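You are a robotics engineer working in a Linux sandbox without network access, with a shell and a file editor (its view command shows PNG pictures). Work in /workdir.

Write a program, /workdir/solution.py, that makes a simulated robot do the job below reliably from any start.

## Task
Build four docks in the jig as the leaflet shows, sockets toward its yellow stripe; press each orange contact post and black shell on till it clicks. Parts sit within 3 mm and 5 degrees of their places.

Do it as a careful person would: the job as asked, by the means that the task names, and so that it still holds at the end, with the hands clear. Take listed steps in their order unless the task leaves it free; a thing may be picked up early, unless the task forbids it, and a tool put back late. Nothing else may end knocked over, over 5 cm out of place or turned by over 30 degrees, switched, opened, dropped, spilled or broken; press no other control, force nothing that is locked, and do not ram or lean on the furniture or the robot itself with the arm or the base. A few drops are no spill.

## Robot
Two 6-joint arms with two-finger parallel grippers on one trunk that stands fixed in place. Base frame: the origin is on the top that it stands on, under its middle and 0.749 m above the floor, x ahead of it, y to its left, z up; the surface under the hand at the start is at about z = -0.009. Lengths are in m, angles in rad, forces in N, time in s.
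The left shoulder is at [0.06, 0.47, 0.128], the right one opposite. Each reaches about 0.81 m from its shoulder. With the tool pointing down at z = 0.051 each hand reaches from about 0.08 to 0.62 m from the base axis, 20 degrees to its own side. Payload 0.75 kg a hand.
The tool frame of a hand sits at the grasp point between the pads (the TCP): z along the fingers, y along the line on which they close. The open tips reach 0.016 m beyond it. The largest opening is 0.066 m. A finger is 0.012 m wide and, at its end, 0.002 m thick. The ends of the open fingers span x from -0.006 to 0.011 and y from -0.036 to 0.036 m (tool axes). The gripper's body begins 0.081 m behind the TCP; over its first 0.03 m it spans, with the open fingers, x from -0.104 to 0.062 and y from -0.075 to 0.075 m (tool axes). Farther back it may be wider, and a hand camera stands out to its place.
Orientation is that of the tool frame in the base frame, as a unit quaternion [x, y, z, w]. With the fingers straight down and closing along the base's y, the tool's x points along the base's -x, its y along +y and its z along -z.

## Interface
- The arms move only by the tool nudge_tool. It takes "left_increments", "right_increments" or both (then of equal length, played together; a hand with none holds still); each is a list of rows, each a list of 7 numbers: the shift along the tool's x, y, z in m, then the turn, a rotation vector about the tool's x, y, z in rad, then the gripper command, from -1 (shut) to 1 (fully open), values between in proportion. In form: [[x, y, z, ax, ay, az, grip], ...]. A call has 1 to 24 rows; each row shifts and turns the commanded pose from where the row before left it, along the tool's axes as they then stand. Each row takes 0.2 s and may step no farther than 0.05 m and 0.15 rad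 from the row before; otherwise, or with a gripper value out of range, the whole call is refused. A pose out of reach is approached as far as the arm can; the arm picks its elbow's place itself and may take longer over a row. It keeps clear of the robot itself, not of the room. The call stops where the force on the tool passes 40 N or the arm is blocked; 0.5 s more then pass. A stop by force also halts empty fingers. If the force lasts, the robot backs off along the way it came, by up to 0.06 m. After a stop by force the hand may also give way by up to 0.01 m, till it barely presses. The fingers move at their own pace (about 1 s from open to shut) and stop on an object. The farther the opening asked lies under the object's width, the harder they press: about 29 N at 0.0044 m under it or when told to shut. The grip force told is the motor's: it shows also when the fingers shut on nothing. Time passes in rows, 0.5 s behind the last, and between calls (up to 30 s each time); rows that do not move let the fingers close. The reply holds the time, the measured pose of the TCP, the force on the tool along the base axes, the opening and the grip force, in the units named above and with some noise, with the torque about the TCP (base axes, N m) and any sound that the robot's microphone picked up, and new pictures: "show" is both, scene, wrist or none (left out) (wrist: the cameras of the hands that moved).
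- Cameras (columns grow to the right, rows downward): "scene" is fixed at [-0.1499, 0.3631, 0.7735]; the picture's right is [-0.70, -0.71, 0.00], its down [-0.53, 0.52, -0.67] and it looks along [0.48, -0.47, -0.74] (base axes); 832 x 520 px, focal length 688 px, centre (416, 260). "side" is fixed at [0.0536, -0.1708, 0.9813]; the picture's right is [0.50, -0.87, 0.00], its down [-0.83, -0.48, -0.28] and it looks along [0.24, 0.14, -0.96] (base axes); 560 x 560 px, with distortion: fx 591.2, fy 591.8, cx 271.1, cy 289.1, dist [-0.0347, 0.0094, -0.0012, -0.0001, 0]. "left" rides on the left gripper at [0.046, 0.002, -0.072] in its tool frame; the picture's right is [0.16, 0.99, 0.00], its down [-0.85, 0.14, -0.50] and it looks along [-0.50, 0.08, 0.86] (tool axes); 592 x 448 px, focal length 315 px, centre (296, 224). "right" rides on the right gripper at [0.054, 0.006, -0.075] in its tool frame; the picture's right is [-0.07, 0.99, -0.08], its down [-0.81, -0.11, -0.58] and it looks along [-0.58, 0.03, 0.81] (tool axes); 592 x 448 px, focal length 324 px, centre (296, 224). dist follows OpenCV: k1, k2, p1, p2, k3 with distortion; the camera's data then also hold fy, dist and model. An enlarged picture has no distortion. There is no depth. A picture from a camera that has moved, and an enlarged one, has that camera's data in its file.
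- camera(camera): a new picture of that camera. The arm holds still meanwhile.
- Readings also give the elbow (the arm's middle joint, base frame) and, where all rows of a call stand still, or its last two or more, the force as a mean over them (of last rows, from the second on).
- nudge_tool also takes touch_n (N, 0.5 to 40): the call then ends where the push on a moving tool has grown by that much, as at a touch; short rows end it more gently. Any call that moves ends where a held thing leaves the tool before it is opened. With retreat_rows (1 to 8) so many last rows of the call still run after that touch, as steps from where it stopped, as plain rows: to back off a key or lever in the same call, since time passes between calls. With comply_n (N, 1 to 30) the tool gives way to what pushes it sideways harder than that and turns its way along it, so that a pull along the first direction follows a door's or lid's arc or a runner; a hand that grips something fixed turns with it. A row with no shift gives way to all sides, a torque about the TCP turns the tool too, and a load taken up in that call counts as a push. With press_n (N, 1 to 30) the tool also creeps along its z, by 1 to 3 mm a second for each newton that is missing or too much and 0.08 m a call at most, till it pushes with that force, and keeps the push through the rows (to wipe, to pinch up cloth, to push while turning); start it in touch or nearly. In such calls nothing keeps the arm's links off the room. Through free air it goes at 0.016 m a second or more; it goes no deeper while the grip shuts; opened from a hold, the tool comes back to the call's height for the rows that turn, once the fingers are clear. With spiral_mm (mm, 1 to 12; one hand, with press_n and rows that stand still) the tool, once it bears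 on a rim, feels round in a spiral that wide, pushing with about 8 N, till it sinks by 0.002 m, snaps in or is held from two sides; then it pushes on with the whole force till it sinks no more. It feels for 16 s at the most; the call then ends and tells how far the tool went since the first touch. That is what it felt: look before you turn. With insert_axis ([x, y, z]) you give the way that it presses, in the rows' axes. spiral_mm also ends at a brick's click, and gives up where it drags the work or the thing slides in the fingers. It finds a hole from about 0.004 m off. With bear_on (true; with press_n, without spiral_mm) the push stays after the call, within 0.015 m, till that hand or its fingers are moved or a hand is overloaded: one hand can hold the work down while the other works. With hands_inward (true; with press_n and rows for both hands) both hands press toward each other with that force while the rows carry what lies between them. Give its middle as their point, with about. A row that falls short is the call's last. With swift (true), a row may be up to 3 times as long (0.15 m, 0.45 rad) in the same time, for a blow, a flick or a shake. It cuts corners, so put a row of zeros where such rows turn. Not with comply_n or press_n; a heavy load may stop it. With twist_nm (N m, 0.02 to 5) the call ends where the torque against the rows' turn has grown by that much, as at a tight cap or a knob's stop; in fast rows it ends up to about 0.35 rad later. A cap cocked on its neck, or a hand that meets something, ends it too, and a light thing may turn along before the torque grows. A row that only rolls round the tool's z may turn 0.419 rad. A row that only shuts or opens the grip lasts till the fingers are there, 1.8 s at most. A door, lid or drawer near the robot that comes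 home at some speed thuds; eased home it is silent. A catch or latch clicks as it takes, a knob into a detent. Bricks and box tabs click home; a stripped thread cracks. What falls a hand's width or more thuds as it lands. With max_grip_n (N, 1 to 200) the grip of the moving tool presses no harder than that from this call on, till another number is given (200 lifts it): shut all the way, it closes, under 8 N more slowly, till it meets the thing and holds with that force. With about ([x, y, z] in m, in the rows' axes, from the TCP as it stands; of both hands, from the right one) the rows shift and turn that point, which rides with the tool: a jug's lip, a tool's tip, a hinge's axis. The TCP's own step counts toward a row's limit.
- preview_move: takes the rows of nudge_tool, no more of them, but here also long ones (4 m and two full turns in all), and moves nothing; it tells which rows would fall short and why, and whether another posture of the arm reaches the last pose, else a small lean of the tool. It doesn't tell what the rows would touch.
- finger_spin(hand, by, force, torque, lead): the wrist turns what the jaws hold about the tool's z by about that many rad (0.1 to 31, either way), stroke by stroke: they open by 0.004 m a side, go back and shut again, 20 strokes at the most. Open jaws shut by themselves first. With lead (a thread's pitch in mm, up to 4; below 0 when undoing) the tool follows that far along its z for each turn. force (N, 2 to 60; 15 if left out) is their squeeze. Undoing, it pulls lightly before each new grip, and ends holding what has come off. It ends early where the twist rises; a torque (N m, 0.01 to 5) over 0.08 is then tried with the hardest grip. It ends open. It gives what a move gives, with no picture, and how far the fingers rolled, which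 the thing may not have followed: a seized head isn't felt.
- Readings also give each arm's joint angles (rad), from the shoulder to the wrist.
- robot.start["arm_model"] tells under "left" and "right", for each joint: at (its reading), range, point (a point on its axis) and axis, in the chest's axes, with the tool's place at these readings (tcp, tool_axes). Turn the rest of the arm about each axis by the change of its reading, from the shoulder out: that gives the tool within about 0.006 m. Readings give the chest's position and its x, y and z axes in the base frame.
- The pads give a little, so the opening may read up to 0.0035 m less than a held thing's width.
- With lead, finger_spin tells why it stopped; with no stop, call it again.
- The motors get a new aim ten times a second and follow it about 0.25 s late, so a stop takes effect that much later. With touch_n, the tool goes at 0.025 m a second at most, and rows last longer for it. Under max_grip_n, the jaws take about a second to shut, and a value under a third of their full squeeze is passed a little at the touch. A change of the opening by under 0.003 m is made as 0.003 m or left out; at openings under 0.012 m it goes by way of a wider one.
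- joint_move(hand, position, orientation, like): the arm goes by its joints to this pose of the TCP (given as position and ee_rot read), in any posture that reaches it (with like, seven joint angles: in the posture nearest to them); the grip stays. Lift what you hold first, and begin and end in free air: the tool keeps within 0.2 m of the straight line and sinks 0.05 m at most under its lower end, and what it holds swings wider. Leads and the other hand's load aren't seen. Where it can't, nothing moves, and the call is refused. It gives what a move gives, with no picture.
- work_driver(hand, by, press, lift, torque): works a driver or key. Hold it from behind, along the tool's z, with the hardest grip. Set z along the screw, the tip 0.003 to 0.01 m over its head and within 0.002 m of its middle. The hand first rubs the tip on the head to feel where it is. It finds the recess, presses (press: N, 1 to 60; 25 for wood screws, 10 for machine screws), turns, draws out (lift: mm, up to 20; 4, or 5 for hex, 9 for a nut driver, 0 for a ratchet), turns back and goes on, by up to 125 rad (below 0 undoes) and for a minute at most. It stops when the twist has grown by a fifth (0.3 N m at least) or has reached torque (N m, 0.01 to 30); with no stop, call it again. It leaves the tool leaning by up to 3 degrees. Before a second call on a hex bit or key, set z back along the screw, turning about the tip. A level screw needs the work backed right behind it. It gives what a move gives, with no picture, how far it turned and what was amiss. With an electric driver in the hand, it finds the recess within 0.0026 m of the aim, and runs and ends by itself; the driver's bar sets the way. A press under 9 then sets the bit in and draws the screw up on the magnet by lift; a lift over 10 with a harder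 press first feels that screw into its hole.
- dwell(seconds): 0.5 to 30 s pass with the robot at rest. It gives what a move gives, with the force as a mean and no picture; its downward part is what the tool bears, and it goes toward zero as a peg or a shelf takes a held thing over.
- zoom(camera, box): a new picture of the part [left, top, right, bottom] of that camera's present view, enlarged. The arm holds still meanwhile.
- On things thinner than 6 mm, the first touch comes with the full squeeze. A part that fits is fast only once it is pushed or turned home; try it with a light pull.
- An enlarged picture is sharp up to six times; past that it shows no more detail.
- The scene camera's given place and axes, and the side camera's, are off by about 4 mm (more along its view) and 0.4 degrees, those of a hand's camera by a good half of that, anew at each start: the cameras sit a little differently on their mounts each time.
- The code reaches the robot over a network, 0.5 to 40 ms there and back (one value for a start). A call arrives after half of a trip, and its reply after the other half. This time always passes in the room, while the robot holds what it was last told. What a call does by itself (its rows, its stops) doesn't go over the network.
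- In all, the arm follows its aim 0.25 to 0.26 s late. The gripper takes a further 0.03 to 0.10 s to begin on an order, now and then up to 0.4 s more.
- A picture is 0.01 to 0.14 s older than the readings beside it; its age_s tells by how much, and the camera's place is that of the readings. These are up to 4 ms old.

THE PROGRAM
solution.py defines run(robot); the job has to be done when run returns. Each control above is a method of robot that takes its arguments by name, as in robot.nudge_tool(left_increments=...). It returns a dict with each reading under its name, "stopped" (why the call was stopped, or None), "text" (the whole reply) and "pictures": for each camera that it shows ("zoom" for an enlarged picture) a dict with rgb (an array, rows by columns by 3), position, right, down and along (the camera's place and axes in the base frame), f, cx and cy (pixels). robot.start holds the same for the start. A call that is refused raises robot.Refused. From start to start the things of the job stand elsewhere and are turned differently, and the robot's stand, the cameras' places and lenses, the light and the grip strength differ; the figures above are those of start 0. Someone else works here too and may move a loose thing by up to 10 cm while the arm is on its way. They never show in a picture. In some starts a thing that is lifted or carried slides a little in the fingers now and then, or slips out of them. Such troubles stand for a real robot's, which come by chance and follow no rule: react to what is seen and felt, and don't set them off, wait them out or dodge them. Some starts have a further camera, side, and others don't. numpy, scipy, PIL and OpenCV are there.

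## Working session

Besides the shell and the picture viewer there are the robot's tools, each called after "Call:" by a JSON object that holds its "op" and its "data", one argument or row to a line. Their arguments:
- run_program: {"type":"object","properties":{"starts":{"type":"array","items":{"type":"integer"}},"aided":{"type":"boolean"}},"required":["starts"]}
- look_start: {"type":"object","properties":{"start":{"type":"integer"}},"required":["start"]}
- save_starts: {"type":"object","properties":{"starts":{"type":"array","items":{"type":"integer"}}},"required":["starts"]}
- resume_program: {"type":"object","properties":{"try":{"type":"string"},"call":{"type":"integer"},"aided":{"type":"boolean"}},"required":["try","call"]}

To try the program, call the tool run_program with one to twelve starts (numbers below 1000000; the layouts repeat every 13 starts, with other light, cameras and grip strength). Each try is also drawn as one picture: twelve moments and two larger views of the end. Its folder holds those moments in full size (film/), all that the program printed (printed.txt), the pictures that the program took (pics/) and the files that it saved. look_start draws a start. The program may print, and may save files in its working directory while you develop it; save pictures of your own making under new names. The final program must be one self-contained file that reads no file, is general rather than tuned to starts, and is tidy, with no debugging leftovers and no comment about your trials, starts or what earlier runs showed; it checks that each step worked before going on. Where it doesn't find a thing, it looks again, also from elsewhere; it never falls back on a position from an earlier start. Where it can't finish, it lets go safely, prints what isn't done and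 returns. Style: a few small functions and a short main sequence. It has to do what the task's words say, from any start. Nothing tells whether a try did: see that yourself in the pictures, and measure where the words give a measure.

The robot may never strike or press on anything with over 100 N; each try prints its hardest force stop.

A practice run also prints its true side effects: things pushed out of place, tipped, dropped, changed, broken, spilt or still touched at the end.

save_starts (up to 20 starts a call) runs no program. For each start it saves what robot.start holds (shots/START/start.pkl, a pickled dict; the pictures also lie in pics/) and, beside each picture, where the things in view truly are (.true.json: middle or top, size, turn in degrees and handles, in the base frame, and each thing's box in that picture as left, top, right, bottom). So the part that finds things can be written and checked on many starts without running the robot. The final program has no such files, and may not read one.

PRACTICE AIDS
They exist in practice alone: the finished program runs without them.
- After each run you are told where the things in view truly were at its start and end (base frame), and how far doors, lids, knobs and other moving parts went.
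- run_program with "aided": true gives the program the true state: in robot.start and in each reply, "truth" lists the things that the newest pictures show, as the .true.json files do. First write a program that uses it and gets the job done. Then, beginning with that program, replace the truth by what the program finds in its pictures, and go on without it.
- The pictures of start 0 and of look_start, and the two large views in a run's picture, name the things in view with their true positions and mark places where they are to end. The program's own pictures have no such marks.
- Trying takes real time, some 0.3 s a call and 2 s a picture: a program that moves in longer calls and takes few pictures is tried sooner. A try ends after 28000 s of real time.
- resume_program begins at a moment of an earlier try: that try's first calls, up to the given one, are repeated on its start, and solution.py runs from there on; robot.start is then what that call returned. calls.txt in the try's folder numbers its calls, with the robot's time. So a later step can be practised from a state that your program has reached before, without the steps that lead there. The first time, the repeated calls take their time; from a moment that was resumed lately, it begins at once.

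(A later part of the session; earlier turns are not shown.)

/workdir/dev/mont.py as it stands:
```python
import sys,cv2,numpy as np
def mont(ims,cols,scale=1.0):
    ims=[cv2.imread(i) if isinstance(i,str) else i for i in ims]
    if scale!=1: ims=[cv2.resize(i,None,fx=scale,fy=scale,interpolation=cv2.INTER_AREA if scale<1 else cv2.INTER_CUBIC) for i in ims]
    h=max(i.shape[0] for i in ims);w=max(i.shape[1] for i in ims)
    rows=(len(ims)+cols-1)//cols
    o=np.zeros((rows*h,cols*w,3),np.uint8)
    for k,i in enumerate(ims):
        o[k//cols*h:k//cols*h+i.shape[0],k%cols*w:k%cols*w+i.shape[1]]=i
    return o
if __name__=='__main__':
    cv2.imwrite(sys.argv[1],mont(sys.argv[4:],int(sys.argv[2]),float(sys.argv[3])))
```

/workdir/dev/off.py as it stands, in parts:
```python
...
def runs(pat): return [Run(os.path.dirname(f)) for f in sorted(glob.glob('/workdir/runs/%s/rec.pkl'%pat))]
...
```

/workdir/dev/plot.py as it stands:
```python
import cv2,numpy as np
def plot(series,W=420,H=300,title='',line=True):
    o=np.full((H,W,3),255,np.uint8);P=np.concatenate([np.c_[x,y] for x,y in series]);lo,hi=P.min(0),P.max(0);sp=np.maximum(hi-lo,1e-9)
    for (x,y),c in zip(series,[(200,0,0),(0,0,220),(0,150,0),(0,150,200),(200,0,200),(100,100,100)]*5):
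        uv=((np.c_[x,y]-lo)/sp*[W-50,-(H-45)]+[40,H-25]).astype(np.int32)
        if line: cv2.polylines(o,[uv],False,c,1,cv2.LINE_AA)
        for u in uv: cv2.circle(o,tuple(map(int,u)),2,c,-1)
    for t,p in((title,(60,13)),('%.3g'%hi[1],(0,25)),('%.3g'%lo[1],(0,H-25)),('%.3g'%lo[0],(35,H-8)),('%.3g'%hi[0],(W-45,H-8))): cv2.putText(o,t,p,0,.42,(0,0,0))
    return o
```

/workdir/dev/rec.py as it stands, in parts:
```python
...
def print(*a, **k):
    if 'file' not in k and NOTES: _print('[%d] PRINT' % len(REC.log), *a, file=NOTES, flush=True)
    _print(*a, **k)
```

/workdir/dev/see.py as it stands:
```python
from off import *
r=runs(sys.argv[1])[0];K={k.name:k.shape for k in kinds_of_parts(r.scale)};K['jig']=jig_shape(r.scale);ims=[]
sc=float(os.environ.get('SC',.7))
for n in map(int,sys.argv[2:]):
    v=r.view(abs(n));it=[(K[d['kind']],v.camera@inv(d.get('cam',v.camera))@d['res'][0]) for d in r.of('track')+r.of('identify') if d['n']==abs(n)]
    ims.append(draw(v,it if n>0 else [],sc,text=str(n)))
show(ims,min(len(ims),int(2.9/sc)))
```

View /tmp/a.png

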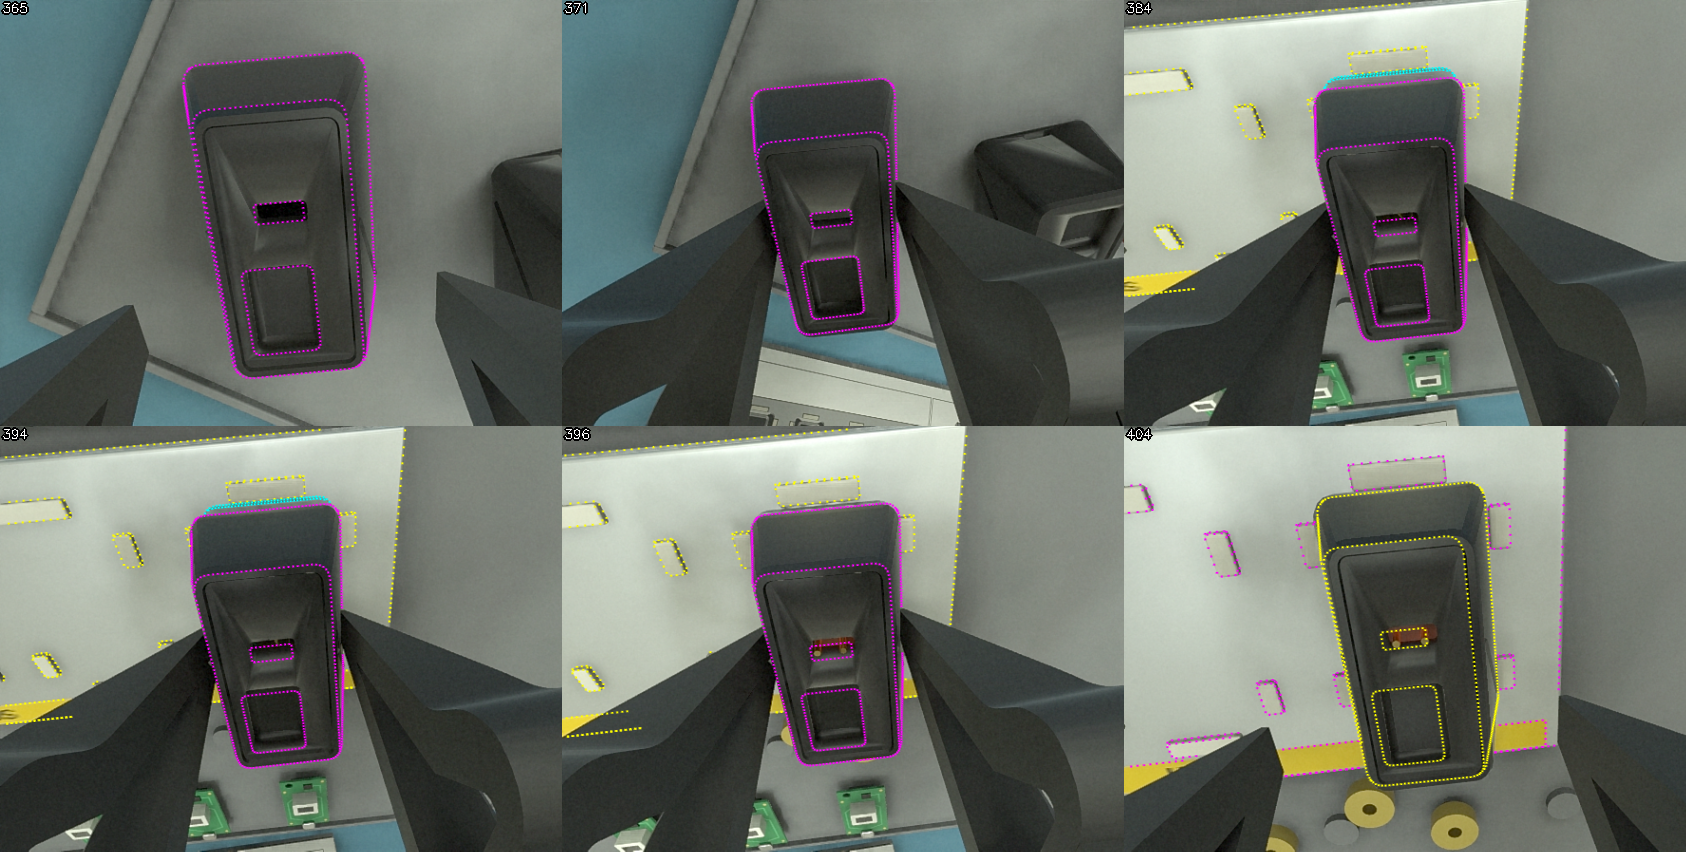

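```bash
cd /workdir/dev; cat off.py; sed -n '349,353p' ../runs/016_start5/calls.txt | cut -c1-600
```

```text
import pickle,glob,sys,time,os,functools
sys.path.insert(0,'/workdir/dev')
from mont import mont
from plot import plot
for f in sorted(glob.glob('/workdir/src/*.py')): exec(compile(open(f).read(),f,'exec'))
np.set_printoptions(precision=2,suppress=True,linewidth=220)
def pp(T): return '(%.1f %.1f %.1f | %.1f %.1f %.1f)' % (*T[:3, 3], *Rotation.from_matrix(T[:3, :3]).as_euler('xyz', degrees=True))
def dd(d): return np.r_[d[:3], d[3:] / DEG]
class Run:
    def __init__(s,d):
        s.dir=d;s.name=d.split('/')[-1].replace('_start','/');D=pickle.load(open(d+'/rec.pkl','rb'));s.start,s.log,s.data=D['start'],D['log'],D['data']
        s.views={x['n']:x for x in s.data if x['k']=='view'}
        s.scale=([x['scale'] for x in s.data if 'scale' in x]+[1])[0]
        s.files=dict(zip([i+1 for i,l in enumerate(s.log) if l[2].get('pictures')],sorted((f for f in glob.glob(d+'/pics/*.png') if '/000_' not in f),key=lambda f:int(f.split('/')[-1].split('_')[0]))))
    def of(s,k): return [x for x in s.data if x['k']==k]
    def picture(s,n):
        (c,p),=s.log[n-1][2]['pictures'].items();f=s.files[n]
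        return dict(p,rgb=cv2.imread(f)[...,::-1].copy())
    def view(s,n):
        x=s.views[n];v=View(s.picture(n),x['cam'],[(finger_shape(x['w']),x['hand'])]);v.grey=x['grey'];return v
def runs(pat): return [Run(os.path.dirname(f)) for f in sorted(glob.glob('/workdir/runs/%s/rec.pkl'%pat))]
def draw(v,items,sc=1,crop=False,text='',cover=()):
    o=cv2.resize((255*(v.rgb[...,::-1]/255.)**.7).astype('uint8'),None,fx=sc,fy=sc,interpolation=cv2.INTER_CUBIC if sc>1 else cv2.INTER_AREA);U=[]
    for (S,T),c in zip(items,[(255,0,255),(0,255,255),(255,255,0),(0,0,255),(0,255,0)]*9):
        uv=(v.edges(S,T,[*cover,*[i for i in items if i[0] is not S and i[0].radius<100]])[1]+.5)*sc-.5;U.append(uv)
        for a,b in uv: cv2.circle(o,(int(a*16),int(b*16)),8,c,-1,cv2.LINE_AA,4)
    if crop:
        uv=np.concatenate(U);a=np.maximum(uv.min(0)-15,0).astype(int);b=(uv.max(0)+15).astype(int);o=o[a[1]:b[1],a[0]:b[0]].copy()
    for i,t in enumerate(text.split('\n')): cv2.putText(o,t,(2,12+13*i),0,.42,(0,0,0),3);cv2.putText(o,t,(2,12+13*i),0,.42,(255,255,255))
    return o
def show(ims,cols,sc=1,f='/tmp/a.png'): cv2.imwrite(f,mont(ims,cols,sc))
def resid(v,S,T,cover=(),R=None):
    eye=v.camera[:3,3];pts,px,nr,w=v.edges(S,T,cover);k=v.per_mm(apply(T,S.middle));R=R or max(3,.4*k)
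    off,cnt=v.steps(px,nr,R);L=cnt*np.exp(-.5*(off/(R/3))**2);W=L.sum(1);m=(L*off).sum(1)/(W+1e-9);w=w*W/(W+.25)
    loc=apply(inv(v.camera),pts);pull=np.c_[nr,-(nr*loc[:,:2]).sum(1)/loc[:,2]]*v.focal/loc[:,2:]@v.camera[:3,:3].T
    return pts,np.c_[pull,np.cross(pts-T[:3,3],pull)],m,w*(3/R)**2
def bundle(build,par,free,obs,its=5,step=1.,doubt=(10,10,10,.1,.1,.1),reach=.6,**kw):
    """obs: [view, pose, scale, cover]"""
    from scipy.spatial import cKDTree
    par=dict(par);p0=dict(par);T0=[o[1] for o in obs]
    for it in range(its):
        ed=lambda p:np.concatenate([edges_of(np.array(x)) for x in build(**p)])[:,:2]
        E=ed(par);cnt=np.maximum(1,(norm(E[:,1]-E[:,0],axis=1)/step).round().astype(int));al=np.concatenate([(np.arange(c)+.5)/c for c in cnt])[:,None]
        def pts(E): E=np.repeat(E,cnt,0);return E[:,0]+al*(E[:,1]-E[:,0])
        P=pts(E);dP=np.array([(pts(ed({**par,k:par[k]+1e-3}))-P)/1e-3 for k in free]);tree=cKDTree(P)
        A=np.eye(len(free))*2.;B=np.array([p0[k]-par[k] for k in free])*.5;sc=[];rs=[]
        for o,t0 in zip(obs,T0):
            v,T,s,cov=o;S=Shape(build(**par),s,step,**kw);T,x=v.fit(S,T,reach,doubt,cov);o[1]=T;sc.append(x)
            X,J,m,w=resid(v,S,T,cov);i=tree.query(apply(inv(T),X)/s)[1];rs.append(np.sqrt((w*m*m).sum()/w.sum()))
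            Pr=np.diag(np.array(doubt,float)**-2)*4
            Jp=np.einsum('nk,pnk->np',J[:,:3]@T[:3,:3],dP[:,i])*s;Hi=inv(J.T@(J*w[:,None])+Pr);C=Jp.T@(J*w[:,None])
            A+=Jp.T@(Jp*w[:,None])-C@Hi@C.T;B+=Jp.T@(w*m)-C@Hi@(J.T@(w*m)+Pr@between(T,t0))
        for k,x in zip(free,np.linalg.solve(A,B)): par[k]+=x
    print(', '.join('%s=%.2f(%.2f)'%(k,par[k],e) for k,e in zip(free,np.sqrt(np.diag(inv(A))))),'score',np.mean(sc).round(3),'rms',np.mean(rs).round(3))
    return par
349 661.6 s zoom
350 667.1 s nudge_tool
351 672.4 s nudge_tool
352 674.2 s nudge_tool
353 679.5 s nudge_tool
```

```bash
cd /workdir/dev; cat > /tmp/q.py <<'E'
from off import *
r=runs('016_start5')[0]
for n in (349,350,351,352,353,484,485,486,488):
    name,kw,k=r.log[n-1]
    print(n,name,{a:np.shape(b) for a,b in kw.items()},k['left_position'],k['left_wrist_force'],k['left_joint angles'],k['stopped'] and k['stopped'][:40])
    if name=='nudge_tool': print(np.array(kw['left_increments']).sum(0)*1000)
E
PYTHONPATH=. python /tmp/q.py; SC=0.95 python see.py '016_start5' -335 349 356 483 487 321
```

```text
Traceback (most recent call last):
  File "/tmp/q.py", line 1, in <module>
    from off import *
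  File "/workdir/dev/off.py", line 3, in <module>
    from mont import mont
  File "/workdir/dev/mont.py", line 1, in <module>
    import sys,cv2,numpy as np
ModuleNotFoundError: No module named 'cv2'
Traceback (most recent call last):
  File "/workdir/dev/see.py", line 5, in <module>
    v=r.view(abs(n));it=[(K[d['kind']],v.camera@inv(d.get('cam',v.camera))@d['res'][0]) for d in r.of('track')+r.of('identify') if d['n']==abs(n)]
  File "/workdir/dev/off.py", line 20, in view
    x=s.views[n];v=View(s.picture(n),x['cam'],[(finger_shape(x['w']),x['hand'])]);v.grey=x['grey'];return v
      ~~~~~~~^^^
KeyError: 335
```

```bash
cd /workdir/dev; cp /tmp/q.py q.py; python q.py; SC=0.95 python see.py '016_start5' 342 349 356 483 487 321 && echo ok
```

```text
okTraceback (most recent call last):
  File "/workdir/dev/q.py", line 5, in <module>
    print(n,name,{a:np.shape(b) for a,b in kw.items()},k['left_position'],k['left_wrist_force'],k['left_joint angles'],k['stopped'] and k['stopped'][:40])
                                                       ~^^^^^^^^^^^^^^^^^
KeyError: 'left_position'
```

```bash
cd /workdir/dev; cat > q.py <<'E'
from off import *
r=runs('016_start5')[0]
for n in (348,350,351,352,353,484,485,486,488):
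    name,kw,k=r.log[n-1]
    print(n,name,{a:np.shape(b) for a,b in kw.items()},[k.get(a) for a in ('left_position','left_wrist_force','left_joint angles','right_position','stopped')])
    if name=='nudge_tool': print(np.array(kw['left_increments']).sum(0)*1000)
E
python q.py
```

```text
348 nudge_tool {'left_increments': (8, 7)} [[0.2552, 0.2741, 0.0363], [0.3, -0.1, -4.9], [0.766, -0.045, 0.0, 2.321, 0.038, 0.855, 0.4], [0.2621, -0.4317, 0.2037], None]
[   -6.94    -3.82   -24.75    17.65   -35.69    -3.02 -8000.  ]
350 nudge_tool {'left_increments': (24, 7)} [[0.2549, 0.2148, 0.091], [-2.6, 3.0, -1.2], [0.901, -0.024, 0.0, 2.077, 0.033, 1.075, 0.7], [0.2621, -0.4317, 0.2037], None]
[   -14.76    -59.86    -45.1     -10.07     30.19   -162.63 -24000.  ]
351 nudge_tool {'left_increments': (24, 7)} [[0.2578, 0.088, 0.0937], [-2.6, 6.1, -1.5], [1.079, 0.298, 0.0, 1.625, 0.035, 1.201, 1.234], [0.2621, -0.4317, 0.2037], None]
[    -2.42   -125.51      1.        5.54      4.15   -347.15 -24000.  ]
352 nudge_tool {'left_increments': (6, 7)} [[0.2618, 0.0831, 0.0793], [-2.0, 2.6, 6.9], [1.077, 0.304, 0.0, 1.672, 0.035, 1.096, 1.229], [0.2622, -0.4313, 0.2035], 'stopped in row 6 (left hand): the force on the tool passed its limit at 42 N (the readings are from after the stop); the commanded pose is now the measured one']
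[   -1.22     4.16    45.31    -5.11     0.98     0.03 -6000.  ]
353 nudge_tool {'left_increments': (24, 7)} [[0.2575, 0.1838, 0.0976], [3.5, -4.8, -0.1], [0.941, 0.021, 0.0, 1.997, 0.051, 1.068, 0.81], [0.2622, -0.4312, 0.2036], None]
[     0.17     99.93    -34.5      10.08      0.81    280.41 -24000.  ]
484 nudge_tool {'left_increments': (24, 7)} [[0.2569, 0.2085, 0.0924], [-2.7, 4.2, -0.5], [0.908, -0.005, 0.0, 2.047, 0.033, 1.091, 0.719], [0.2622, -0.4312, 0.2036], None]
[   -14.08    -60.5     -49.92     -1.6      25.08   -178.44 -24000.  ]
485 nudge_tool {'left_increments': (24, 7)} [[0.258, 0.0893, 0.0919], [-0.1, -1.3, 2.4], [1.075, 0.293, 0.0, 1.639, 0.037, 1.187, 1.229], [0.2622, -0.4312, 0.2036], None]
[    -1.69   -115.37      9.05      3.12      2.21   -336.07 -24000.  ]
486 nudge_tool {'left_increments': (5, 7)} [[0.2605, 0.0829, 0.0787], [-1.4, 4.4, 38.3], [1.077, 0.302, 0.0, 1.677, 0.042, 1.091, 1.222], [0.2622, -0.4312, 0.2036], None]
[   -1.39     0.95    37.08    -0.34    -1.35    -2.43 -5000.  ]
488 nudge_tool {'left_increments': (19, 7)} [[0.2598, 0.0801, 0.0809], [-1.2, 2.6, 5.2], [1.107, 0.288, 0.0, 1.691, -0.024, 1.059, 1.285], [0.2622, -0.4312, 0.2036], 'stopped in row 14 (left hand): the force on the tool passed its limit at 44 N (the readings are from after the stop); the commanded pose is now the measured one']
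[     1.89      2.3      11.96    -15.88    -82.31     -4.1  -19000.  ]
```

View /tmp/a.png

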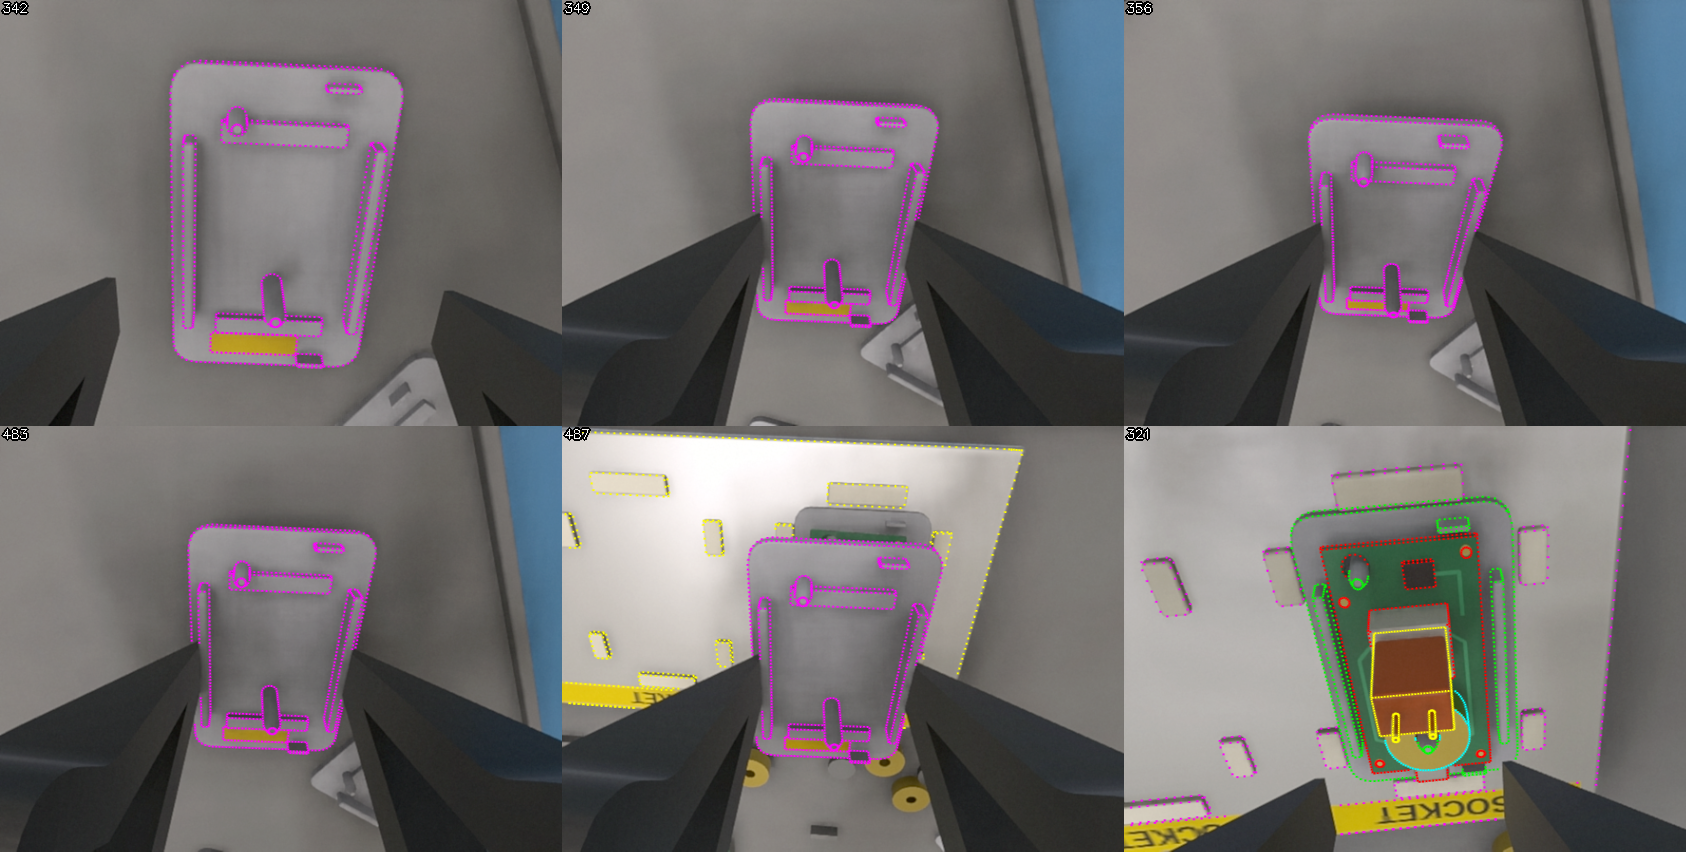

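```bash
cd /workdir/runs/016_start3; wc notes.txt; awk '/CHECKPOINT/{p=1} p' notes.txt | grep -v identify | sed -e 's/ trim \[[^]]*\]//' -e 's/cpu.*//' | cut -c1-170 | head -100
```

```text
  278  4240 23325 notes.txt
[139] CHECKPOINT plate nest 0 [4, 4, 4, 4, 4]
[139] PLAN plate nest 0 1.41 left (-205.0 20.9 -16.1 | -0.4 -0.3 -19.5) grip (0.0 0.0 4.1 | 0.0 0.0 90.0) to (-106.4 0.0 0.0 | 0.0 0.0 0.0) spare 14 14 
[143] PLAN plate nest 0 1.39 left (-205.7 21.1 -16.0 | -0.1 -0.2 -19.4) grip (0.0 0.0 4.1 | 0.0 0.0 90.0) to (-106.4 0.0 0.0 | 0.0 0.0 0.0) spare 14 14 
[146]   track plate (-205.8 21.1 -14.8 | -0.3 -0.3 -19.4) 0.92 moved [-0.09 -0.02 1.21|-0.2 0.0 0.0]
[148]   track plate (-205.9 21.1 -14.6 | -0.2 -0.4 -19.4) 0.92 moved [-0.10 0.02 0.21|0.0 -0.2 0.0]
[152]   track plate (-203.9 22.7 -0.2 | 0.4 2.3 -19.2) 0.90 moved [0.91 -0.27 1.33|0.8 2.8 0.2]
[155]   miss [-0.36 -0.79 14.09|0.0 -0.5 -0.1] sc 0.87 0.87 goal [0.00 0.00 0.00|0.0 0.0 0.0] slid 0.1 F(1 -0 2)
[157]   miss [-2.49 -0.64 2.96|-0.2 0.6 -0.1] sc 0.87 0.85 goal [0.00 0.00 0.00|0.0 0.0 0.0] slid 0.1 F(-2 5 0)
[170]   miss [-0.33 0.27 4.07|-0.2 0.0 -0.1] sc 0.88 0.83 goal [0.00 0.00 0.00|0.0 0.0 0.0] slid 0.1 F(0 -0 -0)
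[172]   miss [-0.53 -0.22 -0.19|-0.2 -0.4 -0.0] sc 0.87 0.87 goal [0.00 0.00 0.00|0.0 0.0 0.0] slid 0.1 F(1 -1 5)
[173]   push 0 F(3 -3 -1) [0.00 -0.00 0.00|-0.0 0.0 0.1] 
[176]   jig (0.1 -0.1 -0.6 | 0.2 0.2 0.2) 0.99
[176]   track plate (-106.9 -0.1 -0.6 | -0.6 -0.5 -0.1) 0.90 moved [0.04 0.15 -0.39|-0.4 -0.1 -0.1]
[176] CHECKPOINT board nest 0 [4, 4, 4, 4, 4]
[176] PLAN board nest 0 5.71 left (-33.6 154.3 -8.6 | -0.5 0.0 0.0) grip (0.0 -8.5 4.6 | 0.0 -8.0 90.0) to (-106.4 0.0 5.4 | 0.0 0.0 0.0) spare 14 5 
[180] PLAN board nest 0 5.31 left (-33.2 154.5 -7.6 | -0.6 -0.4 -0.1) grip (0.0 -8.5 4.6 | 0.0 -8.0 90.0) to (-106.4 0.0 5.4 | 0.0 0.0 0.0) spare 14 5 
[183]   track board (-33.7 154.8 -8.2 | -0.7 -0.4 -0.0) 0.91 moved [-0.47 0.30 -0.52|-0.1 0.0 0.1]
[185]   track board (-33.7 154.7 -7.9 | -0.7 -0.3 -0.1) 0.88 moved [0.01 -0.04 0.30|0.0 0.1 -0.1]
[200] PRINT Nest 1: a board was not gripped; trying again.
[208] CHECKPOINT board nest 0 [4, 4, 4, 4, 4]
[208] PLAN board nest 0 5.50 left (-29.7 154.1 -8.0 | -0.5 -0.5 0.4) grip (0.0 -8.5 4.6 | 0.0 -8.0 90.0) to (-106.4 0.0 5.4 | 0.0 0.0 0.0) spare 14 5 
[211] PLAN board nest 0 5.41 left (-29.8 154.0 -7.7 | -0.6 -0.4 0.4) grip (0.0 -8.5 4.6 | 0.0 -8.0 90.0) to (-106.4 0.0 5.4 | 0.0 0.0 0.0) spare 14 5 
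[214]   track board (-30.3 154.1 -8.0 | -0.7 -0.3 0.4) 0.92 moved [-0.40 0.15 -0.33|-0.1 0.0 0.0]
[216]   track board (-30.2 154.2 -8.1 | -0.7 -0.4 0.4) 0.91 moved [0.03 0.09 -0.05|-0.0 -0.1 0.0]
[224]   track board (-30.5 154.3 1.6 | -0.6 -0.7 0.5) 0.88 moved [-0.06 0.17 0.04|0.2 -0.5 -0.1]
[228]   miss [0.47 -1.17 22.33|-0.1 0.3 -0.1] sc 0.90 0.75 0.88 goal [-0.47 -0.00 -0.78|-0.0 -0.0 0.1] slid 0.1 F(1 -1 3)
[230] PRINT Nest 1: the jig is not where it was; trying again.
[234]   track board (-30.7 153.8 4.0 | -0.4 -0.7 -0.5) 0.87 moved [0.08 0.05 -0.07|0.0 -0.4 -0.2]
[239]   push 0 F(-2 4 -1) [-0.44 -0.10 1.21|-0.1 0.1 0.1] 
[250] CHECKPOINT board nest 0 [4, 4, 4, 4, 4]
[250] PLAN board nest 0 5.97 left (-102.8 154.6 -9.2 | -0.3 -0.5 -0.1) grip (0.0 -8.5 4.6 | 0.0 -8.0 90.0) to (-106.4 0.0 5.4 | 0.0 0.0 0.0) spare 14 5 
[253] PLAN board nest 0 4.98 left (-102.5 154.4 -7.9 | -0.5 -0.4 -0.1) grip (0.0 -8.5 4.6 | 0.0 -8.0 90.0) to (-106.4 0.0 5.4 | 0.0 0.0 0.0) spare 14 5 
[256]   track board (-102.7 154.6 -8.1 | -0.7 -0.3 -0.1) 0.92 moved [-0.22 0.17 -0.16|-0.1 0.1 0.1]
[258]   track board (-102.8 154.7 -8.0 | -0.6 -0.3 -0.1) 0.90 moved [-0.11 0.16 0.01|0.0 0.0 -0.0]
[262]   track board (-102.2 155.2 4.3 | -0.5 -0.7 0.1) 0.88 moved [-0.07 0.14 0.15|-0.1 -0.3 0.1]
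[265]   miss [0.50 -0.29 22.03|-0.1 0.2 0.3] sc 0.90 0.78 0.89 goal [-0.36 -0.05 -0.71|-0.0 -0.0 0.0] slid 0.2 F(-0 -0 3)
[267]   miss [-0.73 -0.38 14.86|-0.0 0.1 -0.0] sc 0.91 0.72 0.89 goal [-0.43 -0.05 -0.78|-0.0 -0.0 0.0] slid 0.1 F(2 -1 2)
[269]   miss [0.38 -0.13 14.80|0.1 0.1 0.1] sc 0.92 0.71 0.91 goal [-0.37 -0.07 -0.61|-0.0 -0.0 -0.0] slid 0.1 F(0 -1 -1)
[271]   miss [0.52 0.09 -0.19|0.5 -0.2 0.2] sc 0.89 0.78 0.84 goal [0.43 0.78 -0.73|-0.0 -0.0 -0.2] slid 0.1 F(-0 1 6)
[272]   push 0 F(-1 2 -1) [-0.11 0.08 -0.00|0.0 0.0 -0.1] 
[275]   jig (-0.2 -0.2 -0.1 | 0.0 0.1 0.1) 0.90
[275]   track board (-105.4 0.7 4.7 | -0.1 -0.4 -0.2) 0.92 moved [0.17 -0.30 0.25|-0.6 -0.2 -0.1]
[275]   track plate (-106.0 0.8 -0.7 | -0.1 -0.2 -0.2) 0.92 moved [0.01 0.04 0.05|0.4 0.2 -0.0]
[275] CHECKPOINT ring nest 0 [4, 4, 4, 4, 4]
[275] PLAN ring nest 0 3.71 left (-108.3 87.2 -10.5 | -0.2 0.2 0.4) grip (0.0 0.0 2.8 | 0.0 0.0 90.0) to (-106.4 10.7 6.8 | 0.0 0.0 15.0) spare 14 14 
[279] PLAN ring nest 0 3.78 left (-144.8 75.1 -15.7 | 1.0 0.3 28.7) grip (0.0 0.0 2.8 | 0.0 0.0 90.0) to (-106.4 10.7 6.8 | 0.0 0.0 15.0) spare 14 14 
[283]   track ring (-143.6 75.0 -14.0 | 0.1 0.1 28.5) 0.99 moved [1.14 -0.11 1.71|-0.7 -0.6 -0.2]
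[285]   track ring (-143.6 74.8 -14.2 | -0.0 0.0 28.7) 0.99 moved [0.06 -0.12 -0.25|-0.1 -0.1 0.2]
[289]   track ring (-144.5 73.8 -1.3 | 0.1 -0.2 28.7) 1.00 moved [0.17 -0.47 0.01|0.0 -0.2 -0.1]
[291]   miss [-0.41 -1.57 19.48|-1.5 0.0 0.8] sc 1.00 0.96 0.94 goal [0.34 0.67 -0.25|-0.0 -0.0 -0.2] slid 0.3 F(-0 3 2)
[293]   miss [-0.60 -0.90 13.29|-0.0 0.5 0.6] sc 0.99 0.94 0.89 goal [0.45 0.71 -0.03|-0.0 -0.0 -0.3] slid 0.1 F(1 -4 1)
[297]   miss [0.76 -0.07 15.26|0.1 0.3 0.8] sc 0.98 0.98 0.90 goal [0.49 0.82 0.04|-0.0 -0.0 -0.2] slid 0.0 F(2 -3 0)
[300]   miss [0.33 0.06 14.80|0.1 0.6 -0.7] sc 0.98 0.95 0.88 goal [0.49 0.78 0.06|-0.0 -0.0 0.0] slid 0.0 F(2 -4 -1)
[302]   miss [-0.61 -0.25 -0.18|-0.1 0.5 -0.4] sc 1.00 0.88 0.90 goal [0.39 0.60 0.17|-0.0 -0.0 0.0] slid 0.2 F(0 0 10)
[303]   push 0 F(-0 0 1) [-0.10 0.08 0.09|0.0 0.0 0.0] 
[306]   jig (0.3 0.1 0.3 | -0.0 0.1 0.1) 0.84
[306]   track ring (-106.5 13.3 9.5 | -0.9 1.3 14.8) 0.49 moved [0.26 2.16 2.63|-1.1 0.5 0.2]
[306] PRINT Nest 1: a ring is not in its seat; trying again.
[318] CHECKPOINT ring nest 0 [4, 4, 2, 4, 4]
[318] PLAN ring nest 0 5.25 left (-64.6 88.3 -11.2 | 8.7 2.0 3.6) grip (0.0 0.0 2.8 | 0.0 0.0 60.0) to (-106.4 10.7 6.8 | 0.0 0.0 30.0) spare 14 5 
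[398] PLAN ring nest 0 4.58 left (-109.3 87.0 -11.0 | 0.3 0.1 30.5) grip (0.0 0.0 2.8 | 0.0 0.0 60.0) to (-106.4 10.7 6.8 | 0.0 0.0 30.0) spare 14 5 
[402]   track ring (-108.4 87.6 -10.1 | -0.3 -0.1 30.6) 0.98 moved [0.89 0.52 0.88|-0.4 -0.4 0.2]
[404]   track ring (-108.7 87.4 -10.2 | -0.3 0.0 31.3) 0.99 moved [-0.30 -0.15 -0.04|-0.0 0.1 0.6]
[409]   track ring (-108.8 88.0 0.4 | -0.1 0.6 29.0) 1.00 moved [-0.12 0.19 0.13|-0.0 0.5 -2.3]
[411]   track plate (-106.0 -1.6 2.5 | -0.8 -0.5 -0.1) 0.19 moved [-0.00 -2.17 2.32|0.0 -0.0 -0.1]
[411]   miss [-1.67 -0.14 19.72|-0.5 -0.3 -0.0] sc 1.00 0.87 0.19 goal [0.39 0.60 0.17|-0.0 -0.0 0.0] slid 0.4 F(-1 2 1)
[413]   track plate (-106.3 -0.1 -0.1 | -0.8 -0.5 -0.9) 0.20 moved [-0.28 -0.68 -0.30|-0.0 0.0 -1.0]
[413]   miss [-0.90 -1.26 14.64|-0.5 0.2 -0.4] sc 0.99 0.89 0.20 goal [0.39 0.60 0.17|-0.0 -0.0 0.0] slid 0.0 F(-0 1 2)
[415]   track plate (-106.2 -0.9 0.9 | -0.8 -0.5 -0.2) 0.17 moved [-0.20 -1.48 0.73|0.0 -0.0 -0.2]
[415]   miss [-0.18 -0.46 14.60|-0.3 -0.0 -0.4] sc 0.99 0.88 0.17 goal [0.39 0.60 0.17|-0.0 -0.0 0.0] slid 0.0 F(-1 2 -1)
[417]   track plate (-105.1 -1.4 1.5 | -0.8 -0.5 -2.3) 0.27 moved [0.94 -2.02 1.34|0.0 0.0 -2.3]
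[417]   miss [1.04 0.14 -1.49|0.2 0.5 -0.2] sc 0.99 0.88 0.27 goal [0.39 0.60 0.17|-0.0 -0.0 0.0] slid 0.1 F(-0 0 2)
[418]   push 0 F(-1 2 -1) [-0.72 0.50 0.21|0.1 0.2 0.1] 
[421]   jig (-0.0 0.6 0.2 | -0.1 0.1 0.4) 0.93
[421]   track ring (-105.4 11.4 3.4 | 0.7 0.6 29.7) 0.40 moved [0.38 -0.56 -2.30|0.1 0.2 -0.2]
[421] PRINT Nest 1: a ring is not in its seat; trying again.
[427] CHECKPOINT ring nest 0 [4, 4, 3, 4, 4]
[427] PLAN ring nest 0 4.90 left (-68.9 89.1 -10.6 | 0.3 0.3 1.8) grip (0.0 0.0 2.8 | 0.0 0.0 150.0) to (-106.4 10.7 6.8 | 0.0 0.0 -60.0) spare 14 5 
[432] PLAN ring nest 0 5.37 left (-36.6 99.7 -14.1 | -0.0 -0.3 -2.4) grip (0.0 0.0 2.8 | 0.0 0.0 180.0) to (-106.4 10.7 6.8 | 0.0 0.0 -90.0) spare 14 5 
[436]   track ring (-36.1 100.7 -14.0 | -0.3 0.3 -2.0) 1.00 moved [0.53 1.00 0.12|-0.2 0.6 0.4]
[438]   track ring (-35.9 100.5 -13.9 | -0.1 0.0 -2.3) 0.99 moved [0.15 -0.20 0.07|0.1 -0.2 -0.3]
[442]   track ring (-36.4 100.1 -4.7 | -0.7 0.0 -2.3) 1.00 moved [-0.16 -0.13 -0.03|-0.5 -0.1 -0.0]
[446]   track plate (-106.1 -1.3 2.3 | -0.9 -0.5 0.1) 0.20 moved [-0.08 -1.93 2.11|-0.0 0.0 0.1]
[446]   miss [-0.58 -0.60 22.82|-0.6 -0.6 0.8] sc 0.98 0.84 0.20 goal [0.39 0.60 0.17|-0.0 -0.0 0.0] slid 0.3 F(0 0 2)
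[448]   track plate (-106.3 -1.0 1.2 | -0.8 -0.5 -0.1) 0.19 moved [-0.29 -1.64 1.01|0.0 -0.0 -0.1]
[448]   miss [-1.01 0.07 13.07|-0.8 0.3 0.8] sc 0.98 0.89 0.19 goal [0.39 0.60 0.17|-0.0 -0.0 0.0] slid 0.0 F(-0 -1 2)
[453]   track plate (-106.3 -0.7 1.3 | -0.8 -0.5 0.1) 0.17 moved [-0.25 -1.28 1.09|0.0 -0.0 0.1]
[453]   miss [0.02 0.13 15.13|-0.7 0.1 0.6] sc 0.99 0.87 0.17 goal [0.39 0.60 0.17|-0.0 -0.0 0.0] slid 0.1 F(-0 1 -1)
[455]   track plate (-105.8 0.0 1.4 | -0.7 -0.5 -1.1) 0.27 moved [0.20 -0.58 1.23|0.1 -0.1 -1.1]
[455]   miss [0.53 0.53 0.70|-0.2 0.5 0.6] sc 0.98 0.85 0.27 goal [0.39 0.60 0.17|-0.0 -0.0 0.0] slid 0.0 F(-0 -1 4)
[456]   push 0 F(0 1 -0) [-0.13 0.06 -0.18|-0.0 0.0 -0.0] 
[459]   jig (0.1 0.2 0.3 | -0.1 0.0 0.2) 0.93
[459]   track ring (-105.5 12.1 6.6 | 0.1 -0.8 -89.6) 0.98 moved [0.11 0.21 -0.88|-0.6 -0.6 -0.2]
[459]   track board (-107.1 2.9 6.5 | -1.0 -0.4 -0.0) 0.26 moved [-1.65 2.27 1.84|-1.0 0.0 0.2]
[459]   track plate (-106.3 0.4 1.0 | -2.0 1.0 -0.0) 0.33 moved [-0.27 -0.19 0.81|-1.2 1.5 -0.0]
[459] CHECKPOINT post nest 0 [4, 4, 3, 4, 4]
[459] PLAN post nest 0 2.44 left (16.7 69.1 -16.1 | 0.9 -0.3 167.9) grip (0.0 0.0 14.7 | 0.0 -8.0 -90.0) to (-106.4 -8.5 8.0 | 0.0 0.0 180.0) spare 14 14 
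[463] PLAN post nest 0 2.48 left (18.7 69.7 -15.0 | 0.1 0.2 167.7) grip (0.0 0.0 14.7 | 0.0 -8.0 -90.0) to (-106.4 -8.5 8.0 | 0.0 0.0 180.0) spare 14 14 
[466]   track post (18.4 70.0 -14.8 | -0.2 -0.0 167.5) 0.88 moved [-0.29 0.33 0.17|0.3 0.1 -0.2]
[468]   track post (18.5 70.1 -15.0 | -0.1 0.1 167.7) 0.88 moved [0.14 0.11 -0.17|-0.0 -0.2 0.2]
```

```bash
cd /workdir/dev; cat > q.py <<'E'
from off import *
r=runs(sys.argv[1])[0]
for n in range(int(sys.argv[2]),int(sys.argv[3])+1):
    name,kw,k=r.log[n-1]
    if name=='nudge_tool':
        h=list(kw)[0].split('_')[0];R=np.array(kw[h+'_increments'])
        print(n,h[0],len(R),'sum',(R.sum(0)[:6]*1000).round(1),'g%.1f'%((R[-1,6]+1)*33),'pos',np.array(k[h+'_position'])*1000,'F',k[h+'_wrist_force'],'w%.1f'%(k[h+'_width']*1000),k[h+'_grasp_force'],k.get('heard') or '',(k['stopped'] or '')[:70])
    else: print(n,name)
E
python q.py 016_start3 181 201; python q.py 016_start3 301 306; SC=0.95 python see.py '016_start3' 185 230 302 306 275 417 && echo ok
```

```text
181 l 18 sum [  9.5   2.1  74.7 -61.7 -63.2  -3. ] g66.0 pos [388.7 -16.7  57.6] F [-0.6, 1.6, 1.4] w66.0 0.0  
182 l 4 sum [ 0.  0.  0.  0.  0. -0.] g29.3 pos [389.1 -16.5  56.6] F [-1.6, 2.6, 1.4] w28.9 0.1  
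183 zoom
184 l 11 sum [-2.   2.  19.  -2.  -0.9 -3.4] g29.3 pos [392.7 -16.5  38.3] F [0.9, -1.6, 1.8] w28.9 0.1  
185 zoom
186 l 8 sum [ 1.5 -1.2  9.8 -0.6 -1.4  4. ] g29.3 pos [392.6 -16.7  30. ] F [1.2, -1.6, 1.9] w28.9 0.0  
187 l 3 sum [-2.  -1.  -0.2  7.  -4.7 -1.3] g29.3 pos [393.5 -18.3  26.1] F [2.4, -2.3, 2.0] w28.9 0.0  
188 l 3 sum [ -3.   -1.9 -22.3  18.8 -17.1  -1.7] g29.3 pos [392.3 -16.4  25.8] F [6.5, -8.8, -0.6] w28.9 0.1  
189 l 3 sum [ 0.5 -0.1  8.6 -4.   5.9 -0.4] g29.3 pos [393.6 -18.9  31.9] F [-2.9, 3.0, -0.8] w28.9 0.0  
190 l 3 sum [  5.2   4.4  13.8 -29.1  26.3   1.5] g29.3 pos [392.  -16.2  25.9] F [-5.0, 6.9, 0.2] w28.9 0.0  
191 l 3 sum [ -3.8  -3.1 -12.3  20.8 -18.8  -1.3] g29.3 pos [391.9 -16.2  25.9] F [-2.7, 4.0, -1.5] w28.9 0.1  
192 l 3 sum [-0.7 -0.8 -1.2  3.6 -2.  -0.5] g29.3 pos [393.1 -17.9  29.9] F [3.7, -5.0, 0.4] w28.9 0.1  
193 l 3 sum [  4.1   3.7  14.  -22.8  20.4   1.1] g29.3 pos [391.9 -16.4  23.8] F [1.9, -2.8, 1.5] w29.1 0.1  
194 l 3 sum [ -3.6  -2.9 -20.9  29.5 -27.4  -0.6] g29.3 pos [391.3 -15.7  23.6] F [2.5, -3.7, -1.6] w29.1 0.3  
195 l 3 sum [ 0.7 -0.   9.7 -4.3  5.2  0.3] g29.3 pos [392.3 -17.9  28.7] F [-5.0, 5.7, -2.1] w28.9 0.0  
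196 l 3 sum [  3.8   2.8  11.6 -15.7  16.8   0.6] g29.3 pos [391.6 -16.5  24. ] F [1.5, -2.7, 1.4] w28.9 0.0  
197 l 3 sum [ -5.3  -4.2 -21.5  34.4 -33.2  -0.6] g29.3 pos [391.1 -16.9  22. ] F [2.5, -3.8, -2.8] w29.1 0.4  
198 l 3 sum [-0.   1.7 -2.3 -5.7 -4.2  2.4] g29.3 pos [392.3 -16.6  24.7] F [5.6, -9.1, -1.6] w28.9 0.0  
199 l 4 sum [ 0.  0.  0. -0. -0.  0.] g0.0 pos [392.1 -16.8  26.1] F [5.0, -8.4, 0.0] w22.8 24.6  
200 l 4 sum [ 0.  0.  0. -0. -0.  0.] g29.3 pos [392.  -16.7  25.9] F [6.8, -9.5, -1.6] w29.8 0.0  
201 l 23 sum [ -2.7  -1.5 -44.3 -15.2  19.7  10.4] g29.3 pos [390.4 -15.6  83.7] F [-3.6, 6.2, -1.7] w29.8 0.0  
301 l 17 sum [  0.3   3.5  27.6 -10.1  14.1 -18.3] g0.0 pos [273.8  77.8  37.3] F [0.1, 0.4, 9.9] w16.2 24.9  
302 zoom
303 l 4 sum [ -0.4  -2.5 -12.2  17.8  -9.2   7.5] g0.0 pos [273.9  77.9  37.4] F [-0.1, 0.5, 1.1] w16.2 24.9  
304 l 4 sum [ 0. -0.  0. -0.  0.  0.] g32.3 pos [274.1  77.8  37.7] F [0.8, -1.6, 3.6] w25.5 0.0  
305 l 13 sum [ -0.5  -3.2 -35.9  20.9  -9.2   5. ] g32.3 pos [272.5  79.6  63.9] F [-0.1, 0.0, -4.0] w25.5 0.2  
306 zoom
ok
```

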